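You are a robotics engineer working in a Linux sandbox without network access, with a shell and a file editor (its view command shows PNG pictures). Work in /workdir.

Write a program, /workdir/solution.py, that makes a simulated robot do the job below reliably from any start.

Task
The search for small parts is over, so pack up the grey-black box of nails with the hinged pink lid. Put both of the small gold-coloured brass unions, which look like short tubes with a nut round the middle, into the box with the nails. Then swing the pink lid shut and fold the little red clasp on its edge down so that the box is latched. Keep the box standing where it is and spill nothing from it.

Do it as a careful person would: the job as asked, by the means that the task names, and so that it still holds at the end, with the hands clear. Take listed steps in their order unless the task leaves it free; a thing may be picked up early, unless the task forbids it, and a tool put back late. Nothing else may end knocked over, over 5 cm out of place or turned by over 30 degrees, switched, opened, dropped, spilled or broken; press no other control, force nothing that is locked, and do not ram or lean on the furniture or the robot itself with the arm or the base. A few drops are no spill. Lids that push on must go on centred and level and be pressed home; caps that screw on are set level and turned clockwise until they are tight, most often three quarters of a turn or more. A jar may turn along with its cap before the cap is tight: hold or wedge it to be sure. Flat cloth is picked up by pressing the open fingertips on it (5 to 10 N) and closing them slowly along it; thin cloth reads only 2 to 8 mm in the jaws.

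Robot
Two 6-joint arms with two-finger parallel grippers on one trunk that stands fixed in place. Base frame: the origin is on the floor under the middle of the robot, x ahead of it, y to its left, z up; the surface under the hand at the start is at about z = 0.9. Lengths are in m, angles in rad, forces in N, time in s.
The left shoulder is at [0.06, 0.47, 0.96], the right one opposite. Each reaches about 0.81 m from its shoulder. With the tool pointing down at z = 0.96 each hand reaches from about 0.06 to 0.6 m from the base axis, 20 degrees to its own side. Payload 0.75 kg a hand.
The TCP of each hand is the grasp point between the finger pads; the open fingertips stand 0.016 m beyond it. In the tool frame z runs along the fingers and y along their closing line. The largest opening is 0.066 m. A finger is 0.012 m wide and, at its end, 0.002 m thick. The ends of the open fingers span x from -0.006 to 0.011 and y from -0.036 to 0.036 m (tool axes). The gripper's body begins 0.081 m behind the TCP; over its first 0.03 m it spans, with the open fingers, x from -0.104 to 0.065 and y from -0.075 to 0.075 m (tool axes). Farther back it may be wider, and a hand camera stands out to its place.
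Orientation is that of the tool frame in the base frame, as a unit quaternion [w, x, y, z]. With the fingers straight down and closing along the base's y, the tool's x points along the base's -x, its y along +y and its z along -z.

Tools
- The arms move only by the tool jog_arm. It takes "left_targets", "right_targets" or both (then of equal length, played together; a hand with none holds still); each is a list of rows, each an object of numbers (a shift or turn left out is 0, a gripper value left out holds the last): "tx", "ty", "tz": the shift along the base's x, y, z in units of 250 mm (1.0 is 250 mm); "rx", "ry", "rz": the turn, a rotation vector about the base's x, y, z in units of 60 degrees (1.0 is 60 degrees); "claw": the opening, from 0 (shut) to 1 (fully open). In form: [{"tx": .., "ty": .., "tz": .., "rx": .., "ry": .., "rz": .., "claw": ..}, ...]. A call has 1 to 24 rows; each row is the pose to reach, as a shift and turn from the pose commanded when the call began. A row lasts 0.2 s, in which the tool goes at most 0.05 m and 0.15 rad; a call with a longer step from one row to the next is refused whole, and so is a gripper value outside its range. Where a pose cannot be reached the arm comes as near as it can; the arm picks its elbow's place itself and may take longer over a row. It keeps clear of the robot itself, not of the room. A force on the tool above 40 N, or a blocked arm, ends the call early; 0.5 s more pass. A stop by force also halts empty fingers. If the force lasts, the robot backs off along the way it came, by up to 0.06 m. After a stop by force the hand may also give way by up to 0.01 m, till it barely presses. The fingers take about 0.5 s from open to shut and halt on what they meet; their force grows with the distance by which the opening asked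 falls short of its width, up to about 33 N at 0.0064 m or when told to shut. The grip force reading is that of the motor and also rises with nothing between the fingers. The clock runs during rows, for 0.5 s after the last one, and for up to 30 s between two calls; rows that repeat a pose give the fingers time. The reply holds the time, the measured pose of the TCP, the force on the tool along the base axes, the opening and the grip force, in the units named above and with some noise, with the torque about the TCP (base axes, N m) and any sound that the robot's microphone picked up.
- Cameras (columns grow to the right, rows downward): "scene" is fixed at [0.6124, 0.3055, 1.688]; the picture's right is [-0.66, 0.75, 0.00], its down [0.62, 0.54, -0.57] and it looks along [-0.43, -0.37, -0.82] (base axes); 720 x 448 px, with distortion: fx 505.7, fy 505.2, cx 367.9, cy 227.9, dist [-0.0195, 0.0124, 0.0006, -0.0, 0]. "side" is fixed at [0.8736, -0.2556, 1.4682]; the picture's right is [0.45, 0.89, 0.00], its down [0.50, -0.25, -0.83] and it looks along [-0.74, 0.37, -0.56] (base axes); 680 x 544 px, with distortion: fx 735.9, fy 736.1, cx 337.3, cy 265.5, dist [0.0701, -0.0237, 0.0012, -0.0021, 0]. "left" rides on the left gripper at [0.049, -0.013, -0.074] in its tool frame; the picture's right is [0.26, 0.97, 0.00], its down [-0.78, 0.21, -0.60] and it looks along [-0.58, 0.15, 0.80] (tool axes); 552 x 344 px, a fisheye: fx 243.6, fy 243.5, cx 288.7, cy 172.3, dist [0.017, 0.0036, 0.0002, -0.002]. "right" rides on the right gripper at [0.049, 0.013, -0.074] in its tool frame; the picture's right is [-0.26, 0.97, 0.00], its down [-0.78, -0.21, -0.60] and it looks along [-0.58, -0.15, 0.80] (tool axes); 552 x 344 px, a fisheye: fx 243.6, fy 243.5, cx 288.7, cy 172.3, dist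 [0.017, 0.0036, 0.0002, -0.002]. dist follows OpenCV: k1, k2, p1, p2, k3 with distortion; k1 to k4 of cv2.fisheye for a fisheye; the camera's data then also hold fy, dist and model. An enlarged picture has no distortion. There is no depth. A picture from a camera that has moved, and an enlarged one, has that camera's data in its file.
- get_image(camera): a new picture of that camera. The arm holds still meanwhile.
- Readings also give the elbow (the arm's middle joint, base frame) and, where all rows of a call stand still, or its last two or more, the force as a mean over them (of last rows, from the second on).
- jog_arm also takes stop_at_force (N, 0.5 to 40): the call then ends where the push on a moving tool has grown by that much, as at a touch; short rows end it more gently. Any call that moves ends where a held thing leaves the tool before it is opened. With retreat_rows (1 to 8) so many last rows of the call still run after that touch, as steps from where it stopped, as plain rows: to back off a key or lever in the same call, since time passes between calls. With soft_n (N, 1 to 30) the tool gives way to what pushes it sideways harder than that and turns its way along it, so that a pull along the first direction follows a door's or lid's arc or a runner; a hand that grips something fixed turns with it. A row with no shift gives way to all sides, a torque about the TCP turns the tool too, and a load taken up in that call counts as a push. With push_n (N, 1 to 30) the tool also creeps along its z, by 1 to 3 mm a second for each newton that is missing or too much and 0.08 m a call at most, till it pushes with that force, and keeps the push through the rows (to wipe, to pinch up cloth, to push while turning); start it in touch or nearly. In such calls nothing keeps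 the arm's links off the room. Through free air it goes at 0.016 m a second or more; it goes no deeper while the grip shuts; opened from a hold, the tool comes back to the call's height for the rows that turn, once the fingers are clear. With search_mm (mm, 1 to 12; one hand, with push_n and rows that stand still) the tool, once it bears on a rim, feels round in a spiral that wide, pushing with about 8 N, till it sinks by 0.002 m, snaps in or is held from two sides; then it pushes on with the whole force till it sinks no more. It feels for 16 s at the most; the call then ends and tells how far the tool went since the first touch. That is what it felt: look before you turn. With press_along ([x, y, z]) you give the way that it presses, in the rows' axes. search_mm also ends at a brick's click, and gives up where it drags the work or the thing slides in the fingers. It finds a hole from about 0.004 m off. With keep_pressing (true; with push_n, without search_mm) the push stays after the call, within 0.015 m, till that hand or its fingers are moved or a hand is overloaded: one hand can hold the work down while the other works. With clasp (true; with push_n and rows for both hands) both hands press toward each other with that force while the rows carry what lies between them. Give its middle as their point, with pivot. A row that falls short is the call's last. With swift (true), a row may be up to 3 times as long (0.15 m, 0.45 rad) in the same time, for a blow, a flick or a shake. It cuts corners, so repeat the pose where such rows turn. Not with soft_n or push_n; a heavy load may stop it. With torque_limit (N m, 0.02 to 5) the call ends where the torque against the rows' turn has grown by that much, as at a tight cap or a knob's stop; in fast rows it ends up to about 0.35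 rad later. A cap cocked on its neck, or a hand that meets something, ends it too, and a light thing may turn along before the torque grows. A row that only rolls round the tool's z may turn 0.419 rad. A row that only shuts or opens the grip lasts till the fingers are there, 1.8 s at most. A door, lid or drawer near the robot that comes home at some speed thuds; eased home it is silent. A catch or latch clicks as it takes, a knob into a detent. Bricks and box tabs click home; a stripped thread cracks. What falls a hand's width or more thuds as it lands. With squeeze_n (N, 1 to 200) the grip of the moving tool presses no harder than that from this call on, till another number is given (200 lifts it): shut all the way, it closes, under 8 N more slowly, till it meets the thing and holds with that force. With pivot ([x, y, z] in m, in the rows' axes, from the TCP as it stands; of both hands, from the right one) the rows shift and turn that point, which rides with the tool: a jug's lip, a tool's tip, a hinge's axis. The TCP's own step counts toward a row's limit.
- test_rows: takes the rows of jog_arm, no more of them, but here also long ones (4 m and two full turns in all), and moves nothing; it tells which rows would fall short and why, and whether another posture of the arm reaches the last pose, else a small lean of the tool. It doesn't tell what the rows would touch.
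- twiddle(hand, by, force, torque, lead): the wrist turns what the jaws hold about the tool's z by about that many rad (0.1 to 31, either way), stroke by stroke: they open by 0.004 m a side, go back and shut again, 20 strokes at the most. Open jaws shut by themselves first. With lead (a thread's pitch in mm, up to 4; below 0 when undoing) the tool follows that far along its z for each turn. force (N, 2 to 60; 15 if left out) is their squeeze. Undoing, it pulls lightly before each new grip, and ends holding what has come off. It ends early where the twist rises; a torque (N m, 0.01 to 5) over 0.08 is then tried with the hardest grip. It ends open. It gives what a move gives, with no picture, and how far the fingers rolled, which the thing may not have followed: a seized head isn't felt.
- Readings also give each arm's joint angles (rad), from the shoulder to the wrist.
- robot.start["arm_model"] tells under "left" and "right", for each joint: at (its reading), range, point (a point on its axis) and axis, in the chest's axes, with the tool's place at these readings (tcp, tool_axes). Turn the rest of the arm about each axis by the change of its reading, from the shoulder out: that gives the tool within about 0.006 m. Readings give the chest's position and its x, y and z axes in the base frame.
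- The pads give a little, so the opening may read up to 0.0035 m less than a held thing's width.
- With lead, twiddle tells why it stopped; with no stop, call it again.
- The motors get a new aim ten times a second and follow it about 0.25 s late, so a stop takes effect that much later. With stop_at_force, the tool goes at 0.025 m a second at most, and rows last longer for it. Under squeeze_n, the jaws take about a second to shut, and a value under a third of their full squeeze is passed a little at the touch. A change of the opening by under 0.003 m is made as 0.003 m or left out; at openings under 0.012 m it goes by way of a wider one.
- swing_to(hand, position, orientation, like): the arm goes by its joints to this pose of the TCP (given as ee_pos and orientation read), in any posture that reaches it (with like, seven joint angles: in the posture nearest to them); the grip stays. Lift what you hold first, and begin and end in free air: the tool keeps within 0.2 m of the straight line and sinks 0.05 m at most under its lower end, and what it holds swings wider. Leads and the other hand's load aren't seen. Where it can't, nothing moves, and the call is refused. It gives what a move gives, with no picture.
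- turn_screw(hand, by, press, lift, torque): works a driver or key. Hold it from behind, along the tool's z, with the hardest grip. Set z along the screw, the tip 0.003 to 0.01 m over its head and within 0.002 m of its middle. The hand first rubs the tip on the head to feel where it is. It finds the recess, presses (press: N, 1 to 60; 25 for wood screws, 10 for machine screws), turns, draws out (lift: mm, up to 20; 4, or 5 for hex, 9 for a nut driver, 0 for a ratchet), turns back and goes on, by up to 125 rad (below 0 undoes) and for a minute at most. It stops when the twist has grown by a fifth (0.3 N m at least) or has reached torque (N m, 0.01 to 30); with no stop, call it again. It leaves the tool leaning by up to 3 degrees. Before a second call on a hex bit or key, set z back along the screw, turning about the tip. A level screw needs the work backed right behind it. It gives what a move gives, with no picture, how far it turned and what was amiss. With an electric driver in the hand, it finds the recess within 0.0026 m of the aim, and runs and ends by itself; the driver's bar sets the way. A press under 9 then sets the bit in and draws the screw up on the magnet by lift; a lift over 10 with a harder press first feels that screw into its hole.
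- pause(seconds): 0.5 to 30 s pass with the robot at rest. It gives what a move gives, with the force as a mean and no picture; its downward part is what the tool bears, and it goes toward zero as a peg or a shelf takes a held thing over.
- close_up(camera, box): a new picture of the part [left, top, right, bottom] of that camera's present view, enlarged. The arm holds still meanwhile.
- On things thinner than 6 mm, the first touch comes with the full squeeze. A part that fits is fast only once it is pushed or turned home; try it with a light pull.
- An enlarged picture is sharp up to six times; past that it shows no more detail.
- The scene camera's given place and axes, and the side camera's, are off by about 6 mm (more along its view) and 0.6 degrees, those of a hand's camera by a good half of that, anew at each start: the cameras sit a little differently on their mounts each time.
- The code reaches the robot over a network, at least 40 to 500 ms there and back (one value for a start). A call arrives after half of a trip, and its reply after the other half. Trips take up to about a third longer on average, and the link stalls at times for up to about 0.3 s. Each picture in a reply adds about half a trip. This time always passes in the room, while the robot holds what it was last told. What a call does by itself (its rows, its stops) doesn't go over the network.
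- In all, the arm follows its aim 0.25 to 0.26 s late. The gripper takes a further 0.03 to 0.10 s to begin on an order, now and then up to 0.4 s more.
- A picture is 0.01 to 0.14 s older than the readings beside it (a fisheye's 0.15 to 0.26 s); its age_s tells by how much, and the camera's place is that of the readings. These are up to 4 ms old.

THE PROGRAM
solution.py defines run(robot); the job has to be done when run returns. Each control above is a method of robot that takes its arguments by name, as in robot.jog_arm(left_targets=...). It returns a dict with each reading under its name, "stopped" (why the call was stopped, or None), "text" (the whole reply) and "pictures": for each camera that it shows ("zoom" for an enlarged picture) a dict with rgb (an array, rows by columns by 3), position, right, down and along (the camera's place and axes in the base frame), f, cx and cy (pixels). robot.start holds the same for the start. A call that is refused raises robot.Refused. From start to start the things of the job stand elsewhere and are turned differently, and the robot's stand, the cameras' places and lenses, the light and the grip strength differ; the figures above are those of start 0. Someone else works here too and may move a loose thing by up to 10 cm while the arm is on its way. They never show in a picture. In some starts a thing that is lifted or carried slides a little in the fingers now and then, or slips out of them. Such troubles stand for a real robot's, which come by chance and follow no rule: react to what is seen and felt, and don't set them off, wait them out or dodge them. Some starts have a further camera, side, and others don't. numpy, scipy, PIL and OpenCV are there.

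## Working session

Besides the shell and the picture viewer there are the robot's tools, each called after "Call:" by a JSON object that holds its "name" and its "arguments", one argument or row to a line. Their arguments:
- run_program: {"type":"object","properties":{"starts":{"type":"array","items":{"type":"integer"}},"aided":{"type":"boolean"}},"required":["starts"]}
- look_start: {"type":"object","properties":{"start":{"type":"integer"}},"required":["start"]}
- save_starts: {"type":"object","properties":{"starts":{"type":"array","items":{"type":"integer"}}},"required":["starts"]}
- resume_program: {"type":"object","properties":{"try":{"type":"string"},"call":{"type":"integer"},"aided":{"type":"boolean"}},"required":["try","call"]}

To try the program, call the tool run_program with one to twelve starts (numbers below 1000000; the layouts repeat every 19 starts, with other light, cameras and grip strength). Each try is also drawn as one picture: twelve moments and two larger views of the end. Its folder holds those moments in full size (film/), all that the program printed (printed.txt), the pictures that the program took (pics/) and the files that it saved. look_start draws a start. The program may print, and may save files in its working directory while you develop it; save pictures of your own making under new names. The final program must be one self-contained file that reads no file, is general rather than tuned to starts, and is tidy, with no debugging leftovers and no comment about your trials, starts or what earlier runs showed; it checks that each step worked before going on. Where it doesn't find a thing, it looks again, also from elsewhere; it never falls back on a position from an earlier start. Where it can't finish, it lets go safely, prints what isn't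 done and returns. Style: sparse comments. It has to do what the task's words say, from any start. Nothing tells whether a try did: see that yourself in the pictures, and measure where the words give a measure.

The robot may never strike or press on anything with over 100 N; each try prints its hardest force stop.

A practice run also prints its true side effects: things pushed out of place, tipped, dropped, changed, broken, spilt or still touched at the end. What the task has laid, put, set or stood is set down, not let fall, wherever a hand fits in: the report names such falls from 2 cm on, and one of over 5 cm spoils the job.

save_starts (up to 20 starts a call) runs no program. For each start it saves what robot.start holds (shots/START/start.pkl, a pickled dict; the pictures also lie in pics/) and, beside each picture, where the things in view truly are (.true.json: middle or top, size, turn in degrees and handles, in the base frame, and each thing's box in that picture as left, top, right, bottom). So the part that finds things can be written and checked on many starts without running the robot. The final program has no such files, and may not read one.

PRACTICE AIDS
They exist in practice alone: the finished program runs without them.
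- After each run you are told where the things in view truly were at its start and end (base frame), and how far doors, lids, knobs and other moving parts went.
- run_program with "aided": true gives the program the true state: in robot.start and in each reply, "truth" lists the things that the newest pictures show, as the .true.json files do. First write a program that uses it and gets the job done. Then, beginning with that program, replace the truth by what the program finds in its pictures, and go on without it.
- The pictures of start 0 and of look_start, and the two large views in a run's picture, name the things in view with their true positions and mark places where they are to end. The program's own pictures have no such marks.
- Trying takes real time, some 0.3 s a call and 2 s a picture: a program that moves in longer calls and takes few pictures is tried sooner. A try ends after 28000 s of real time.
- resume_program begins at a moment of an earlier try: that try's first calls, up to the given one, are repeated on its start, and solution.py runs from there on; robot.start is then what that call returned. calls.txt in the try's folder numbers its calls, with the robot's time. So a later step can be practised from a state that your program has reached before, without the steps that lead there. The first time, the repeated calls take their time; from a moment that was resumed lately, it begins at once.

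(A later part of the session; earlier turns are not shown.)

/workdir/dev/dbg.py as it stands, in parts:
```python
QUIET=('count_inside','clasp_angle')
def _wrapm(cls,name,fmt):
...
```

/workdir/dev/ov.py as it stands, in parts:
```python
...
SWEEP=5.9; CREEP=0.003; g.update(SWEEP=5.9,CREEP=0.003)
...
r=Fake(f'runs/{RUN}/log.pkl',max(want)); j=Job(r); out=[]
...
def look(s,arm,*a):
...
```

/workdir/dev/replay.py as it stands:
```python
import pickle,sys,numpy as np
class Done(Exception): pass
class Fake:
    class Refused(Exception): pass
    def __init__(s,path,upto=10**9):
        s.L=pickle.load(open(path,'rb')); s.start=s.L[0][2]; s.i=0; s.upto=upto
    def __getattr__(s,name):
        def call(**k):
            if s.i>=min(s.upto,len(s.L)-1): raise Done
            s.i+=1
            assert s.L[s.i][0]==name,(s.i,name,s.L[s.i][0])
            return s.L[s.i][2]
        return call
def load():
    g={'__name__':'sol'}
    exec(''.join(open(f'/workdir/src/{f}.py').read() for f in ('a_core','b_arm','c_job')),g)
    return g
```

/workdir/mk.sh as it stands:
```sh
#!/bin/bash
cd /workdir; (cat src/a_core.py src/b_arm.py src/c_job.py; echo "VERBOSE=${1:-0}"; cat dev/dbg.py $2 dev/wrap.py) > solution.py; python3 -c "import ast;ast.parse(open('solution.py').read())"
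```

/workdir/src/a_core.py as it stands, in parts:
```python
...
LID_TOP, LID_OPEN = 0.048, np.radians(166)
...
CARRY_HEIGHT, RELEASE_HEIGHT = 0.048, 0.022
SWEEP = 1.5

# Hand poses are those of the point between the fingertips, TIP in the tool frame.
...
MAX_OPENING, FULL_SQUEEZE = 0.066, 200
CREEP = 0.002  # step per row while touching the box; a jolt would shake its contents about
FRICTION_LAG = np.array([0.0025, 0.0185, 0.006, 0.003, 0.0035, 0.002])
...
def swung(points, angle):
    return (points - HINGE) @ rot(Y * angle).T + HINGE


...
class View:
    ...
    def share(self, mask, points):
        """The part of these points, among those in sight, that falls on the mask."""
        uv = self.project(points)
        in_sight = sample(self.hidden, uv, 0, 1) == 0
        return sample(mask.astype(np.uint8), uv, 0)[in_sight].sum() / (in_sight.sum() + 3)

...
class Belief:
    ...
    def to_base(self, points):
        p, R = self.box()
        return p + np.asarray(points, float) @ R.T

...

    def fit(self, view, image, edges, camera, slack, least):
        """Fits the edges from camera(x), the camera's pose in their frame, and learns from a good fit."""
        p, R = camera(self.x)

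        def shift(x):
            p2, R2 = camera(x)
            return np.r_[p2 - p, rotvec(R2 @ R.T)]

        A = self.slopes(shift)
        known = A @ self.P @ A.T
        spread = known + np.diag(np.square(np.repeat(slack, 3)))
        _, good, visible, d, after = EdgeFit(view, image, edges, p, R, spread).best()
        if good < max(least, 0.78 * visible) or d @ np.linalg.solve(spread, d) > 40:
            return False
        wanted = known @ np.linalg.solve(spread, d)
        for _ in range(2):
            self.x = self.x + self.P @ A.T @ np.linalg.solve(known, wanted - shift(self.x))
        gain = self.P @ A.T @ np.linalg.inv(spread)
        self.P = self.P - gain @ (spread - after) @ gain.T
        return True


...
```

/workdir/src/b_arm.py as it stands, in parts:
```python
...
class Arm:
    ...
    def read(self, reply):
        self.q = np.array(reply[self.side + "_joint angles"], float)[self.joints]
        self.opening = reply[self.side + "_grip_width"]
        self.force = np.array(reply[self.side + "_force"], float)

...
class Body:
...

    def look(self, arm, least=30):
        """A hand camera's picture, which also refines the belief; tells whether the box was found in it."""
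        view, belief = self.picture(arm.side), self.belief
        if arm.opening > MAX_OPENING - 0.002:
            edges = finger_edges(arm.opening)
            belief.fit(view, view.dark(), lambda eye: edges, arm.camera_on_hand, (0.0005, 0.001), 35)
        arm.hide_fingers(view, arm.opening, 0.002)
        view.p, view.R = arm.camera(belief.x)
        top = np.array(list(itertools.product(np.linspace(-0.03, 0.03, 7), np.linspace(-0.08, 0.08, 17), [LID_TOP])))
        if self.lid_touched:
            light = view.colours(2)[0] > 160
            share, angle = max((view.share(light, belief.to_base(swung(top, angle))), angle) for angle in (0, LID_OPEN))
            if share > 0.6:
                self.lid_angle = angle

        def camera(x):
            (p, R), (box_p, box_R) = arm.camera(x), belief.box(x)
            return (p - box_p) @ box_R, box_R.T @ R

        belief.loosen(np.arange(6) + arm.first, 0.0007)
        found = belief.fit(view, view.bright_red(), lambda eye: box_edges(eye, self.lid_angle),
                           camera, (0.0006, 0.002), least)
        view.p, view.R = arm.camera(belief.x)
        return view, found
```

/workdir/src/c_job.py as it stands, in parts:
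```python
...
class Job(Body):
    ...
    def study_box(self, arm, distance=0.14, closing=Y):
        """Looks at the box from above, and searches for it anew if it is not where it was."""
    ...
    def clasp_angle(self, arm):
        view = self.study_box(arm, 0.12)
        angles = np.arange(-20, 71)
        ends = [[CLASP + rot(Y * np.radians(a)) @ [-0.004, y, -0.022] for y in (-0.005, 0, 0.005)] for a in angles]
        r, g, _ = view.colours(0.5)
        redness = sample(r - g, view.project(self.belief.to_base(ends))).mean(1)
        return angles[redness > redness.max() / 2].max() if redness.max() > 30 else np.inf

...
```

```bash
cd /workdir; cat src/c_job.py
```

```text
# ---------------------------------------------------------------- the job

def cheapest(options, extra_cost):
    """The option with the lowest total, from (cost, option) pairs; extra_cost is slow and never negative."""
    best, lowest = None, np.inf
    for cost, option in sorted(options, key=lambda pair: pair[0]):
        if cost >= lowest:
            break
        cost += extra_cost(option)
        if cost < lowest:
            best, lowest = option, cost
    return best, lowest


def leaning(arm, p, yaw, tilt):
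    """A hand that points down, tilted away from its shoulder; at yaw 0 its camera faces the shoulder."""
    sideways = unit(np.cross(UP, p - arm.base))
    return rot(-sideways * tilt) @ frame(-UP, rot(UP * yaw) @ sideways)


def tip_height(R, opening):
    """How high the point between the fingertips is when their lowest corner touches down."""
    return 0.005 * abs(R[2, 0]) + opening / 2 * abs(R[2, 1])


class Job(Body):
    def __init__(self, robot):
        super().__init__(robot)
        self.inside, self.delivered = [], 0

    def hand_points(self, p, R, opening):
        return [self.belief.to_box(p + points @ R.T) for points in (np.vstack(finger_points(opening)), PALM)]

    def crowding(self, poses, opening, gap=gap_to_box):
        """Cost of the hand's nearness to the bench and the box; infinite if it would touch."""
        worst = 0.0
        for p, R in poses:
            fingers, palm = self.hand_points(p, R, opening)
            room = min(gap(fingers, self.lid_angle), gap_to_box(palm, self.lid_angle) - 0.006, palm[:, 2].min() - 0.018)
            if room < 0.003:
                return np.inf
            worst = max(worst, 100 * (0.014 - room))
        return worst

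    def nearest_arm(self, p):
        return min(self.arms, key=lambda arm: np.linalg.norm(arm.shoulder - p))

    def other(self, arm):
        return self.arms[arm is self.arms[0]]

    def in_box(self, p, margin=0.0):
        return np.all(np.abs(self.belief.to_box(p)[:2]) < BODY[:2] - margin)

    # Finding things

    def viewpoint(self, arm, targets, distance, closing=None, wanted=None):
        """A pose that points the hand at one of the targets, with the wanted points in sight."""
        options = []
        for target, yaw, tilt in itertools.product(targets, np.radians(range(-135, 136, 15)), np.radians(range(0, 51, 5))):
            R = leaning(arm, target, yaw, tilt)
            off = 0.1 * abs(yaw) if closing is None else 2 * (1 - R[:, 1] @ closing)
            options.append((tilt + off, (target - distance * R[:, 2], R)))

        def extra_cost(pose):
            cost = arm.strain([pose])
            if cost < np.inf:
                cost += self.crowding([pose], MAX_OPENING) + (0 if wanted is None else 6 * arm.unseen(wanted, *pose))
            return cost

        return cheapest(options, extra_cost)[0]

    def find_box(self, views=()):
        views = list(views) + [self.picture(name) for name in self.fixed]
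        for angle in (self.lid_angle, LID_OPEN):
            found = locate_box(views, self.bench, angle)
            if found is not None:
                x, y, yaw = found
                if angle == 0 and np.cos(yaw - self.belief.x[27]) < 0:
                    yaw += np.pi
                self.belief.put_box(x, y, yaw)
                return True
        return False

    def study_box(self, arm, distance=0.14, closing=Y):
        """Looks at the box from above, and searches for it anew if it is not where it was."""
        self.park(self.other(arm))
        belief = self.belief
        for attempt in range(5):
            wanted = box_edges(0.3 * UP, self.lid_angle)[0]
            if self.lid_angle == 0:
                wanted = np.vstack([wanted] + [CLASP + [-0.02, 0, -0.015]] * 40)
            targets = belief.to_base([[x, y, 0.03] for x in (-0.03, -0.01, 0.01) for y in (-0.015, 0.015)])
            pose = self.viewpoint(arm, targets, distance + 0.015 * attempt, belief.box()[1] @ closing, belief.to_base(wanted))
            if pose is not None:
                self.travel(arm, *pose, None if self.holds(arm) else MAX_OPENING, tolerance=None)
                view, found = self.look(arm, 80)
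                if found:
                    return view
            if attempt % 2:
                self.park(arm)
                self.find_box()
                belief.doubt_arm(arm.first)
            else:
                belief.box_may_have_moved(0.008)
        raise Trouble(f"the {arm.side} hand's camera cannot make out the box")

    def count_inside(self, arm):
        spots = gold_spots(self.study_box(arm), self.bench + 0.018)
        self.inside = [s.middle for s in spots if self.in_box(s.middle, 0.002)]

    def loose_spots(self, view, doubt):
        spots = [s for s in gold_spots(view, self.bench + 0.006) if s.doubt < doubt and not self.in_box(s.middle)]
        return [s for s in spots if np.linalg.norm(s.middle - self.belief.box()[0]) < 0.5]

    def leads(self):
        """Places where a union may lie: first by the fixed cameras, then by a sweep with the hands."""
        self.park(*self.arms)
        spots = [s for name in self.fixed for s in self.loose_spots(self.picture(name), 3)]
        yield from sorted(spots, key=lambda s: s.doubt + 3 * np.linalg.norm(s.middle - self.belief.box()[0]))
        for y, x in itertools.product((0.17, -0.17, 0, 0.33, -0.33), (-0.05, 0.11)):
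            target = self.belief.box()[0] + [x, y, 0]
            arm = self.nearest_arm(target)
            pose = self.viewpoint(arm, [target], 0.2, Y)
            if pose is not None:
                self.park(self.other(arm))
                self.travel(arm, *pose, MAX_OPENING, tolerance=None)
                yield from self.loose_spots(self.look(arm)[0], 2)

    def spot_near(self, arm, p, within):
        spots = [s for s in self.loose_spots(self.look(arm)[0], 2.5) if np.linalg.norm(s.middle - p) < within]
        return min(spots, key=lambda s: np.linalg.norm(s.middle - p) + 0.01 * s.doubt, default=None)

    def find_union(self):
        tried = []
        for lead in self.leads():
            arm = self.nearest_arm(lead.middle)
            pose = self.viewpoint(arm, [lead.middle], 0.11)
            if pose is None or any(np.linalg.norm(lead.middle - p) < 0.015 for p in tried):
                continue
            tried.append(lead.middle)
            self.park(self.other(arm))
            self.travel(arm, *pose, MAX_OPENING, tolerance=None)
            spot = self.spot_near(arm, lead.middle, 0.14)
            if spot is not None and spot.doubt < 1.5:
                return spot
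        return None

    # The unions

    def grasp_poses(self, spot, R):
        z = R[:, 2]
        p = spot.middle + 0.0045 * z / -z[2]
        p[2] = self.bench + tip_height(R, 0.024)
        return (p + z * (self.bench + CARRY_HEIGHT - p[2]) / z[2], R), (p, R)

    def plan_grasp(self, spot, current=None):
        options = []
        for arm, quarter, skew, tilt, lean, spare in itertools.product(
                self.arms, range(4), (0, 0.2, -0.2), np.radians(range(-45, 21, 5)), (0, 0.12, -0.12), (0.022, 0.012)):
            R = frame(-UP, rot(UP * (quarter * np.pi / 2 + skew)) @ spot.axis) @ rot(Y * tilt) @ rot(X * lean)
            lengthwise = quarter % 2 == 0
            cost = tilt ** 2 + 0.7 * lengthwise + 1.5 * abs(skew) + 4 * abs(lean) + 60 * (0.022 - spare)
            if current is not None:
                cost += 0.5 * np.linalg.norm(R - current.pose()[1]) if arm is current else 1.5
            if np.linalg.norm(spot.middle - 0.216 * R[:, 2] - arm.shoulder) < 0.575:
                options.append((cost, (arm, R, spare + (UNION_LENGTH if lengthwise else UNION_WIDTH))))

        def extra_cost(option):
            arm, R, opening = option
            hover, low = self.grasp_poses(spot, R)
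            cost = self.crowding([hover] + between(hover, low, 0.02), opening)
            return cost + arm.strain([hover, low]) if cost < np.inf else cost

        return cheapest(options, extra_cost)[0]

    def pick(self, spot):
        """Returns the arm that holds the union, or None."""
        arm = None
        for _ in range(4):
            plan = self.plan_grasp(spot, arm)
            if plan is None:
                raise Trouble("a union lies where no hand can take it")
            arm, R, opening = plan
            self.park(self.other(arm))
            hover = self.grasp_poses(spot, R)[0]
            self.travel(arm, *hover, opening)
            before, spot = spot, self.spot_near(arm, spot.middle, 0.14)
            if spot is None:
                return None
            if np.linalg.norm(spot.middle - before.middle) < 0.008 and abs(spot.axis @ before.axis) > 0.97:
                break
        else:
            return None
        hover, low = self.grasp_poses(spot, R)
        near = (low[0] + 0.36 * (hover[0] - low[0]), R)
        if self.move(arm, [hover, near], 0.01, 0.002) and self.touch_down(arm, low):
            self.grip(arm, 0)
            if self.holds(arm):
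                height = tip_height(R, arm.opening)
                self.belief.learn(lambda x: arm.pose(x=x)[0][2] - height - x[26], 0.0012)
                if self.move(arm, [hover], 0.008, 0.004) and self.holds(arm):
                    return arm
        self.let_go(arm, opening)
        self.belief.doubt_arm(arm.first)
        self.count_inside(arm)
        return None

    def touch_down(self, arm, pose):
        """Sets the fingertips lightly on the bench. False if they meet something well above it."""
        going = self.move(arm, [pose], 0.004, free=False)
        for _ in range(4):
            if not going or arm.force[2] > 9.5:
                break
            going = self.press(arm, 0.003)
        return going and arm.pose()[0][2] - pose[0][2] < 0.008

    def holds(self, arm):
        return arm.claw == 0 and 0.004 < arm.opening < UNION_LENGTH + 0.005

    def let_go(self, arm, opening):
        self.grip(arm, opening)
        p, R = arm.pose()
        rise = self.bench + CARRY_HEIGHT + 0.01 - p[2]
        if rise > 0:
            self.move(arm, [(p + R[:, 2] * rise / R[2, 2], R)], 0.01)

    def plan_drop(self, arm):
        """A low way from here into the box that passes beside the lid."""
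        (p0, R0), belief = arm.pose(), self.belief
        x0, y0, _ = belief.to_box(p0)
        beside = np.sign(y0) * (BODY[1] + 0.045)
        routes = ((0, []), (0.2, [[0, beside, CARRY_HEIGHT]]),
                  (0.4, [[x0, beside, CARRY_HEIGHT], [0, beside, CARRY_HEIGHT]]),
                  (5, [[x0, y0, 0.09], [0, 0, 0.09]]))
        options = []
        # The ends of the box hold nothing but nails; other small parts lie in its middle.
        for x, y in itertools.product((-0.02, -0.014, 0.012), (-0.074, -0.067, 0.067, 0.074)):
            p = belief.to_base([x, y, RELEASE_HEIGHT])
            taken = sum(max(0, 0.032 - np.linalg.norm((p - q)[:2])) for q in self.inside)
            for yaw, tilt in itertools.product(np.radians(range(-150, 151, 15)), np.radians(range(0, 41, 5))):
                R = leaning(arm, p, yaw, tilt)
                cost = 200 * taken + 2 * abs(y - y0) + 40 * (x - abs(y)) + tilt ** 2 + 0.5 * np.linalg.norm(R - R0)
                options += [(cost + detour, (p + UP * tip_height(R, arm.opening), R, vias)) for detour, vias in routes]

        def poses(option):
            p, R, vias = option
            points = [belief.to_base(via) for via in vias] + [p + R[:, 2] * (self.bench + CARRY_HEIGHT - p[2]) / R[2, 2]]
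            spin = rotvec(R @ R0.T) / len(points)
            return [(point, rot(spin * (i + 1)) @ R0) for i, point in enumerate(points)] + [(p, R)]

        def extra_cost(option):
            way = [(p0, R0)] + poses(option)
            if arm.strain(way[-1:]) == np.inf:
                return np.inf
            way = [pose for a, b in zip(way, way[1:]) for pose in between(a, b, 0.02, 0.3)]
            cost = self.crowding(way, arm.opening + 0.008, gap_to_walls)
            return cost + arm.strain([(p0, R0)] + way) if cost < np.inf else cost

        option = cheapest(options, extra_cost)[0]
        return option and poses(option)

    def deliver(self, arm):
        belief, width = self.belief, arm.opening
        for checked in (False, True):
            way = self.plan_drop(arm)
            if way is None:
                raise Trouble("there is no way to carry a union into the box")
            place, R = belief.to_box(way[-1][0]), way[-1][1]
            if not (self.move(arm, way[:-1], 0.015, 0.004) and self.holds(arm)):
                break
            if self.look(arm)[1] or checked:
                self.move(arm, [(belief.to_base(place), R)], 0.004, free=False)
                break
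            self.study_box(arm)
        self.delivered += bool(self.in_box(arm.pose()[0], 0.012))
        self.let_go(arm, width + 0.006)

    def pack(self):
        for _ in range(10):
            if len(self.inside) >= 2:
                return
            spot = self.find_union()
            if spot is None:
                break
            arm = self.pick(spot)
            if arm is not None:
                self.deliver(arm)
                self.count_inside(arm)
        if len(self.inside) < 2 and (spot is not None or self.delivered < 2):
            raise Trouble(f"only {len(self.inside)} of the two unions got into the box")

    # The lid

    def lid_sweep(self, side, dip, swing, flip):
        """Poses and openings that take one end of the lid loosely between the fingers and carry it over."""
        box_R = self.belief.box()[1]
        inward = rot(UP * swing * side) @ (-side * Y)
        z, raised = inward * np.cos(dip) - UP * np.sin(dip), inward * np.sin(dip) + UP * np.cos(dip)
        level = side * np.cross(raised, z)
        # Bearing of the working fingertip from the hinge, roll, opening, and which finger works.
        keys = np.array([[196, 50, 0.052, 1], [140, 30, 0.042, 1], [95, 0, 0.032, 1], [55, -15, 0.032, -1], [7, -50, 0.052, -1]])
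        poses, openings = [], []
        for s in np.interp(np.arange(196, 6, -SWEEP), keys[::-1, 0], np.arange(len(keys))[::-1]):
            bearing, roll, opening, finger = (np.interp(s, range(len(keys)), column) for column in keys.T)
            apart = level * np.cos(np.radians(roll)) - raised * np.sin(np.radians(roll))
            tip = swung(HINGE - 0.067 * X, np.radians(bearing)) + side * Y * (BODY[1] - 0.011)
            poses.append((self.belief.to_base(tip - finger * apart * opening / 2), box_R @ frame(z, flip * apart)))
            openings.append(opening)
        return poses, openings, box_R @ (side * Y)

    def plan_lid(self):
        options = [(abs(dip - 0.75) + abs(swing), (arm, side, dip, swing, flip)) for arm, side, dip, swing, flip
                   in itertools.product(self.arms, (1, -1), (0.65, 0.75, 0.85), (0, 0.2, -0.2, 0.4), (1, -1))]

        def extra_cost(option):
            poses = self.lid_sweep(*option[1:])[0][::int(21 / SWEEP)]
            lowest = min(self.hand_points(p, R, 0)[1][:, 2].min() for p, R in poses)
            return option[0].strain(poses) + 20 * max(0, 0.04 - lowest)

        return cheapest(options, extra_cost)[0]

    def swing_lid(self, arm, poses, openings, outward):
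        p, R = poses[0]
        self.travel(arm, p + 0.045 * outward + 0.015 * UP, R, openings[0], 0.003)
        self.lid_touched, self.heard = True, ""
        going = self.move(arm, [(p + 0.02 * outward, R)], 0.008, 0.002) and self.move(arm, [(p, R)], 0.004)
        for i in range(1, len(poses), 21):
            # A thud means that the lid has got away and is down already.
            if going and "thud" not in self.heard:
                going = self.follow({arm: arm.path(poses[i:i + 21], 1, 1)}, claws=openings[i:i + 21], squeeze_n=8)
        p, R = arm.pose()
        if p[2] > poses[-1][0][2] + 0.005:
            self.move(arm, [(p + 0.012 * UP, R), (p + 0.045 * outward + 0.02 * UP, R)], 0.004)
        else:
            p = poses[-1][0] - 0.004 * UP
            self.move(arm, [(p + 0.007 * outward, R), (p + 0.016 * outward, R)], CREEP / 2)
            self.move(arm, [(p + 0.045 * outward + 0.02 * UP, R)], 0.008)

    def shut_lid(self):
        for _ in range(3):
            plan = self.plan_lid()
            if plan is None:
                break
            self.study_box(plan[0])
            self.swing_lid(plan[0], *self.lid_sweep(*plan[1:]))
            self.belief.box_may_have_moved(0.004)
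            self.study_box(plan[0])
            if self.lid_angle == 0:
                return
        raise Trouble("the lid is not shut")

    # The clasp

    def pinch_pose(self, R, point, opening):
        """The hand's pose with its lower fingertip at this point of the box."""
        return self.belief.to_base(point) + R[:, 1] * np.sign(R[2, 1]) * opening / 2, R

    def plan_pinch(self, slope):
        options = []
        for arm, flip, lean in itertools.product(self.arms, (1, -1), (0, 0.2, -0.2, 0.4, -0.4)):
            R = self.belief.box()[1] @ rot(-Y * slope) @ frame(-UP, flip * X) @ rot(Y * lean)
            options.append((2 * abs(lean), (arm, R)))

        def extra_cost(option):
            arm, R = option
            return arm.strain([self.pinch_pose(R, CLASP + [-0.02, 0, z], 0.06) for z in (0.05, 0, -0.03)])

        return cheapest(options, extra_cost)[0]

    def pinch_clasp(self, arm, R):
        """One finger folds the clasp; the other bears on the lid, so that the squeeze snaps the clasp home."""
        opening, self.heard = 0.056, ""
        points = [CLASP + rot(Y * angle) @ [-0.003, 0, -0.018] for angle in np.radians([85, 60, 45, 33])]
        points.append([-0.058, 0, LID_TOP - opening * abs(R[2, 1])])
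        arc = [self.pinch_pose(R, point, opening) for point in points]
        self.travel(arm, arc[0][0] + 0.025 * UP, R, opening)
        going = (self.move(arm, [(arc[0][0] + 0.005 * UP, R)], 0.008, 0.002)
                 and self.move(arm, arc, CREEP, free=False) and self.press(arm, 0.009))
        for squeeze in (7, 10, 13, 17, 22, 27, 33):
            if going and "click" not in self.heard:
                going = np.linalg.norm(arm.force) > 30 or self.press(arm, 0.002)
                self.grip(arm, 0.04, squeeze)
        self.grip(arm, arm.claw * MAX_OPENING, 1)
        p, R = arm.pose()
        self.ease(arm, arm.aims(arm.path([(p + 0.003 * UP, R)], 1))[-1])
        self.grip(arm, opening)
        self.move(arm, [(p - 0.05 * R[:, 2], R)], 0.008)
        self.belief.box_may_have_moved(0.004)

    def clasp_angle(self, arm):
        view = self.study_box(arm, 0.12)
        angles = np.arange(-20, 71)
        ends = [[CLASP + rot(Y * np.radians(a)) @ [-0.004, y, -0.022] for y in (-0.005, 0, 0.005)] for a in angles]
        r, g, _ = view.colours(0.5)
        redness = sample(r - g, view.project(self.belief.to_base(ends))).mean(1)
        return angles[redness > redness.max() / 2].max() if redness.max() > 30 else np.inf

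    def latch(self):
        clicked = False
        for slope in np.radians([26, 28, 23, 26]):
            plan = self.plan_pinch(slope)
            if plan is None:
                break
            angle = self.clasp_angle(plan[0])
            if self.lid_angle != 0:
                self.shut_lid()
                continue
            self.pinch_clasp(*plan)
            clicked |= "click" in self.heard
            if self.clasp_angle(plan[0]) < (9 if clicked else 4):
                return
        raise Trouble("the clasp is not latched")

    def work(self):
        self.park(*self.arms)
        if not self.find_box([View(self.robot.start["pictures"][name]) for name in self.fixed]):
            raise Trouble("the box was not found")
        for arm in self.arms:
            self.study_box(arm, 0.19)
            self.study_box(arm, 0.13, np.sign(arm.base[1]) * X)
        self.pack()
        self.shut_lid()
        self.latch()


def run(robot):
    job = Job(robot)
    try:
        job.work()
        print("Both unions are in the box, and the box is shut and latched.")
    except Trouble as trouble:
        print("Not finished:", trouble)
    job.park(*job.arms)
```

```bash
cd /workdir; ls; ls dev; cat dev/ov.py; cat dev/dbg.py; cat dev/wrap.py; cat dev/nails2.py
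```

```text
dev
mk.sh
mont.py
pics
runs
shots
solution.py
src
start0
summ.py
v
avg.pkl
base.py
dbg.py
e1.py
e2.py
e3.py
e4.py
e5.py
e6.py
e7.py
e8.py
err.pkl
fits.pkl
mkset.py
nails.py
nails2.py
ov.py
par.pkl
replay.py
set.pkl
show.py
t1.py
t10.py
t11.py
t12.py
t13.py
t14.py
t15.py
t2.py
t3.py
t4.py
t5.py
t6.py
t7.py
t8.py
t9.py
tmpcore.py
u1.py
u2.py
u3.py
u4.py
u5.py
u6.py
u7.py
u7.sh
u8.py
vis.py
wrap.py
x_fast.py
x_map.py
x_st.py
x_top.py
import sys; sys.path.insert(0,'dev')
from replay import *
import cv2
RUN=sys.argv[1]; want=[int(a) for a in sys.argv[2:]]
g={'__name__':'sol'}; src=open(f'runs/{RUN}/solution.py').read(); exec(src[:src.index('VERBOSE=')] if 'VERBOSE=' in src else src,g); globals().update(g)
SWEEP=5.9; CREEP=0.003; g.update(SWEEP=5.9,CREEP=0.003)
np.set_printoptions(suppress=True,precision=1,linewidth=200)
r=Fake(f'runs/{RUN}/log.pkl',max(want)); j=Job(r); out=[]
old=Body.look
def look(s,arm,*a):
    v,f=old(s,arm,*a)
    if r.i in want:
        print(r.i,f,'x',s.belief.x[arm.first:arm.first+12]*1e3,'tip-raw',(arm.pose()[0]-arm.chain(arm.q)[0])*1e3)
        pts=s.belief.to_base(box_edges(s.belief.to_box(v.p),s.lid_angle)[0]); uv=v.project(pts)
        lo=np.maximum(uv.min(0)-15,0).astype(int); hi=np.minimum(uv.max(0)+15,v.rgb.shape[1::-1]).astype(int)
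        if (hi-lo).min()<30: lo,hi=np.array([0,0]),np.array(v.rgb.shape[1::-1])
        k=min(660/(hi-lo)[0],500/(hi-lo)[1]); im=cv2.resize(v.rgb[lo[1]:hi[1],lo[0]:hi[0]],None,fx=k,fy=k,interpolation=cv2.INTER_CUBIC).clip(0,255).astype(np.uint8)
        p,R=arm.pose(); uv=np.vstack([uv,v.project(p+finger_edges(arm.opening)[0]@R.T)])
        for u in uv: cv2.circle(im,tuple(((u-lo+.5)*k-.5).round().astype(int).tolist()),1,(0,255,0),-1)
        o=np.zeros((500,660,3),np.uint8); o[:im.shape[0],:im.shape[1]]=im[:500,:660]; out.append(o)
    return v,f
Body.look=look
try: j.work()
except Done: pass
out+= [0*out[0]]*(len(out)%2)
cv2.imwrite('v/a.png',np.vstack([np.hstack(out[i:i+2]) for i in range(0,len(out),2)])[...,::-1])
QUIET=('count_inside','clasp_angle')

def _wrapm(cls,name,fmt):
    old=getattr(cls,name)
    def new(self,*a,**k):
        r=old(self,*a,**k)
        try: t=fmt(self,r,*a,**k)
        except Exception as e: t=f'fmt {e!r}'
        if t and (VERBOSE>=0 or name in QUIET): print(f'[{len(self.robot.log)-1}] {name}',t)
        return r
    setattr(cls,name,new)
_mm=lambda v:(np.asarray(v)*1e3).round(1)
_last=[]
_ob=EdgeFit.best
def _best(s):
    r=_ob(s); _last.append((int(r.good),int(r.visible),float((np.linalg.norm(r.shift[:3])*1e3).round(1)))); return r
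EdgeFit.best=_best
def _f(s,r,arm,*a):
    pc=[l for l in s.robot.log if l[0]=='get_image'][-1][2]['pictures'][arm.side]['position']; p,R=arm.chain(arm.q)[:2]
    t=f'{arm.side[0]} {r[1]} {_last} box {_mm(s.belief.x[24:27])} {np.degrees(s.belief.x[27]):.1f}'; _last.clear()
    if VERBOSE<0 and not r[1] and (a or arm.claw==0): print('   LOOK FAILED',t)
    return t
_wrapm(Body,'look',_f)
_wrapm(Job,'spot_near',lambda s,r,*a:r and f'{_mm(r.middle)} {np.degrees(np.arctan2(r.axis[1],r.axis[0]))%180:.0f} doubt {r.doubt:.2f}' or 'none')
def _g(s,r,arm,o,sq=200):
    rr=s.robot.log[-1][2]; p,R=arm.pose(); u=R[:,1]*np.sign(R[2,1])*arm.opening/2
    if s.lid_angle==0: return f'{sq} op {arm.opening} grip {rr[arm.side+"_finger_force"]} Fz {arm.force[2]} C {_mm(s.belief.to_box(p-u))} T {_mm(s.belief.to_box(p+u))}'
    return f'{o:.3f} -> {arm.opening} at {_mm(s.belief.to_box(arm.pose()[0]))}'
_wrapm(Body,'grip',_g)
_wrapm(Job,'count_inside',lambda s,r,arm:str([_mm(s.belief.to_box(p)) for p in s.inside]))
if VERBOSE: _wrapm(Body,'move',lambda s,r,arm,poses,*a,**k:f'{arm.side[0]} to {_mm(s.belief.to_box(poses[-1][0]))} err {_mm(arm.pose()[0]-poses[-1][0])} F {arm.force}')
_wrapm(Job,'clasp_angle',lambda s,r,arm:str(r))
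_wrapm(Job,'touch_down',lambda s,r,arm,pose:f'{r} {arm.side[0]} err {_mm(arm.pose()[0]-pose[0])} F {arm.force} tilt {np.degrees(np.arccos(-pose[1][2,2])):.0f}')

import pickle as _pk
class _Spy:
    def __init__(s,robot): s._r=robot; s.start=robot.start; s.Refused=robot.Refused; s.log=[('start',{},dict(robot.start))]
    def __getattr__(s,name):
        def call(**k):
            r=getattr(s._r,name)(**k); s.log.append((name,k,r))
            extra=[l for l in r['text'].split('\n') if l.startswith('heard') or r['stopped'] and not l.startswith(('left','right','chest','time'))]
            if 'truth' in r: (_track if VERBOSE>=0 else _nails)(len(s.log)-1,r['truth'])
            if extra: print('   >>',len(s.log)-1,extra)
            return r
        return call
def _checkpoint(name):
    old=getattr(Job,name)
    def new(s):
        st={'x':s.belief.x,'P':s.belief.P,'arms':[{k:getattr(a,k) for k in ('q','aim','told','claw','opening','force')} for a in s.arms],'start':s.robot.start,'inside':s.inside,'lid_angle':s.lid_angle,'lid_touched':s.lid_touched}
        _pk.dump(st,open(f'state_{name}_{len(s.robot.log)-1}.pkl','wb'))
        return old(s)
    setattr(Job,name,new)
for _n in ('shut_lid','latch'): _checkpoint(_n)
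_run=run
def run(robot):
    np.set_printoptions(suppress=True,linewidth=200,precision=4)
    spy=_Spy(robot)
    try:
        if 'STATE' in globals():
            st=_pk.load(open(STATE,'rb')); spy.start=st['start']; job=Job(spy)
            spy.log*=int(STATE.split('_')[-1][:-4])+1
            job.belief.x,job.belief.P=st['x'],st['P']
            for a,d in zip(job.arms,st['arms']): a.__dict__.update(d)
            for k in ('inside','lid_angle','lid_touched'): setattr(job,k,st[k])
            stage(job)
        else: _run(spy)
    finally: _pk.dump(spy.log,open('log.pkl','wb'))
def snap(job,tag,cam='side',half=0.13):
    v=job.picture(cam); c=v.project(job.belief.to_base([0.02,0,0.04])); h=half*v.f[0]/np.linalg.norm(job.belief.box()[0]-v.p)
    r=job.robot.close_up(camera=cam,box=[int(c[0]-1.3*h),int(c[1]-h),int(c[0]+1.3*h),int(c[1]+h)])
    cv2.imwrite(f'snap_{tag}.png',r['pictures']['zoom']['rgb'][...,::-1])

def dump_things(job,tag,ends=(-1,1),c0=None):
    v=View(job.robot.start['pictures']['scene']); out={}
    for e in ends:
      for yy in ((0.05*e,0.075*e) if e else (0,)):
        for xx in (-0.03,-0.015,0.0,0.015,0.03):
            c=v.project(job.belief.to_base([xx,yy,0.01])); h=4
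            try: r=job.robot.close_up(camera='scene',box=[int(c[0]-h),int(c[1]-h),int(c[0]+h),int(c[1]+h)])
            except Exception as ex: print(ex); h=8; r=job.robot.close_up(camera='scene',box=[int(c[0]-h),int(c[1]-h),int(c[0]+h),int(c[1]+h)])
            T=r['truth']; T=T['things'] if isinstance(T,dict) else T
            for th in T: out[(th['name'],tuple(th['centre']))]=th
    _pk.dump(out,open(f'things_{tag}.pkl','wb')); print(tag,len(out))

_seen={}
def _track(i,T):
    out=[]; ch=[]
    for t in T:
        n,c=t['name'],np.array(t['centre'])
        if 'vice' in n: continue
        if 'now' in t:
            if abs(_seen.get(n,-99)-t['now'])>0.4: out.append(f"{n[9:]} {t['now']}")
            _seen[n]=t['now']; continue
        L=_seen.setdefault(n,[])
        dy=lambda o:abs((o['yaw']-t['yaw']+180)%360-180)
        d=lambda o:np.linalg.norm(np.array(o['centre'])-c)+(dy(o)*3e-4 if 'nail' in n and 'box' not in n else 0)
        o=min(L,key=d,default=None)
        lim=0.007 if n=='rusty nail' else 0.1
        if o is None or d(o)>lim: L.append(dict(t)); continue
        if n=='rusty nail':
            if abs(o['tilt']-t['tilt'])>1: ch.append(abs(o['tilt']-t['tilt']))
        elif np.linalg.norm(np.array(o['centre'])-c)>0.0009 and c[2]<0.93 or dy(o)>0.5 and 'box' in n:
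            out.append(f"{n[-4:]} {((c-o['centre'])*1e3).round().astype(int).tolist()}".replace(', ',','))
        o.update(t)
    if ch: out.append(f'ROLL {sorted(ch)[::-1]}')
    if out: print('   T',i,'; '.join(out))

_T0=_pk.load(open('/workdir/runs/018_start1/things.pkl','rb'))
_ref=[[np.array(c)-[0.359,-0.03,0.9],t['yaw'],t['tilt'],t['tilt'],(np.array(c)-[0.359,-0.03,0.9])] for (n,c),t in _T0.items() if n=='rusty nail']
def _nails(i,T):
    b=[t for t in T if t['name']=='nail box']
    if not b: return
    b=b[0]; R=rot(UP*np.radians(b['yaw']+90)); out=[]
    for t in T:
        if t['name']!='rusty nail': continue
        p=(np.array(t['centre'])-[*b['centre'][:2],0.9])@R; yaw=t['yaw']-b['yaw']-90
        d=lambda r:np.linalg.norm(r[0]-p)+3e-4*abs((r[1]-yaw+180)%360-180)
        r=min(_ref,key=d)
        if d(r)>0.009: continue
        r[0],r[1]=p,yaw
        if abs(t["tilt"]-r[3])>(20 if abs(r[2]-18)>0 else 2): out.append(f"{(r[4]*1e3).round().astype(int).tolist()} {r[2]}->{t['tilt']}".replace(', ',',')); r[3]=t['tilt']
    if out: print('   N',i,' '.join(out))
import pickle,sys,numpy as np
def tracks(run):
    L=pickle.load(open(f'runs/{run}/log.pkl','rb')); tr=[]
    for i,l in enumerate(L):
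        T=l[2].get('truth')
        if not T: continue
        b=[t for t in T if t['name']=='nail box']
        if not b: continue
        b=b[0]; a=np.radians(b['yaw']+90); R=np.array([[np.cos(a),-np.sin(a),0],[np.sin(a),np.cos(a),0],[0,0,1]]); used=set()
        for t in T:
            if t['name']!='rusty nail': continue
            p=(np.array(t['centre'])-[*b['centre'][:2],0.9])@R; yaw=t['yaw']-b['yaw']-90
            d=lambda k:np.linalg.norm(tr[k][-1][1]-p)+4e-4*abs((tr[k][-1][2]-yaw+180)%360-180)+1*(tr[k][0][4]!=t['size'][0])+1*(k in used)
            k=min(range(len(tr)),key=d,default=None)
            if k is None or d(k)>0.012: tr.append([]); k=len(tr)-1
            used.add(k); tr[k].append((i,p,yaw,t['tilt'],t['size'][0]))
    return tr
for run in sys.argv[1:]:
    print(run)
    for t in tracks(run):
        if abs(t[0][3]-t[-1][3])>15 or 30<t[-1][3] and t[0][0]>3:
            f=lambda e:f"@{e[0]} {(e[1]*1e3).round().astype(int).tolist()} y{e[2]:.0f} t{e[3]}"
            print('  ',f(t[0]),'->',f(t[-1]))
```

```bash
cd /workdir; python3 dev/ov.py 029_start12 32; ls -la v/a.png
```

```text
32 False x [ 28.7   3.1   1.8 -95.5  -7.3  -5.9   2.9   3.5  -2.7   3.8   1.    0.5] tip-raw [ 6.4 -4.9 -2.3]
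-rw-r--r-- 1 agent agent 434608 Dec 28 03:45 v/a.png
```

View /workdir/v/a.png

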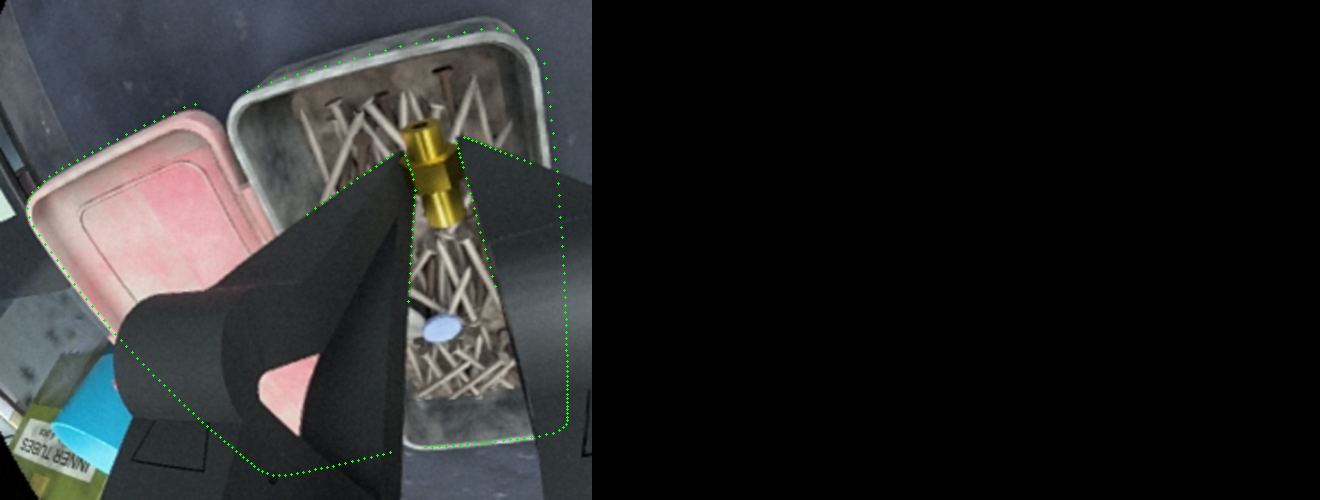

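```bash
cd /workdir; cp -r src src_bak1; python3 - <<'E'
import re
def sub(f,a,b,n=1):
    s=open(f).read(); assert s.count(a)>=1,(f,a); open(f,'w').write(s.replace(a,b)) 
A,B,C='src/a_core.py','src/b_arm.py','src/c_job.py'
sub(A,"SWEEP = 1.5\n","")
sub(A,"CREEP = 0.002 ","CREEP = 0.003 ")
sub(A,"def fit(self, view, image, edges, camera, slack, least):","def fit(self, view, image, edges, camera, slack, least, share=0.78):")
sub(A,"max(least, 0.78 * visible)","max(least, share * visible)")
sub(B,"def look(self, arm, least=30):","def look(self, arm, least=30, share=0.78):")
sub(B,"""            share, angle = max((view.share(light, belief.to_base(swung(top, angle))), angle) for angle in (0, LID_OPEN))
            if share > 0.6:""","""            match, angle = max((view.share(light, belief.to_base(swung(top, a))), a) for a in (0, LID_OPEN))
            if match > 0.6:""")
sub(B,"camera, (0.0006, 0.002), least)","camera, (0.0006, 0.002), least, share)")
sub(C,"if self.look(arm)[1] or checked:","if self.look(arm, share=0.58)[1] or checked:")
sub(C,"np.arange(196, 6, -SWEEP)","np.linspace(196, 7, 33)")
sub(C,"[::int(21 / SWEEP)]","[::4]")
sub(C,"cost = 200 * taken + 2 * abs(y - y0) + 40 * (x - abs(y))","cost = 200 * taken + 3 * (y > 0) + 40 * (x - abs(y))")
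sub(C,"(abs(dip - 0.75) + abs(swing), ","(abs(dip - 0.75) + abs(swing) + 2 * (side < 0), ")
sub(C,"            angle = self.clasp_angle(plan[0])\n","            self.study_box(plan[0], 0.12)\n")
E
sed -i 's/^SWEEP=5.9; CREEP.*$//' dev/ov.py
sed -i 's/def look(s,arm,\*a):/def look(s,arm,*a,**k):/; s/v,f=old(s,arm,\*a)/v,f=old(s,arm,*a,**k)/' dev/ov.py
sed -i 's/^def _f(s,r,arm,\*a):/def _f(s,r,arm,*a,**k):/' dev/dbg.py
cat >> dev/dbg.py <<'E'
QUIET+=('plan_lid',)
_wrapm(Job,'plan_lid',lambda s,r:r and f'{r[0].side} {r[1:]}' or 'none')
E
./mk.sh -1; ls runs | tail -8; cat dev/replay.py
```

```text
027_start18
028_start18
029_start12
029_start17
029_start4
029_start5
030_start18
031_start18
import pickle,sys,numpy as np
class Done(Exception): pass
class Fake:
    class Refused(Exception): pass
    def __init__(s,path,upto=10**9):
        s.L=pickle.load(open(path,'rb')); s.start=s.L[0][2]; s.i=0; s.upto=upto
    def __getattr__(s,name):
        def call(**k):
            if s.i>=min(s.upto,len(s.L)-1): raise Done
            s.i+=1
            assert s.L[s.i][0]==name,(s.i,name,s.L[s.i][0])
            return s.L[s.i][2]
        return call
def load():
    g={'__name__':'sol'}
    exec(''.join(open(f'/workdir/src/{f}.py').read() for f in ('a_core','b_arm','c_job')),g)
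    return g
```

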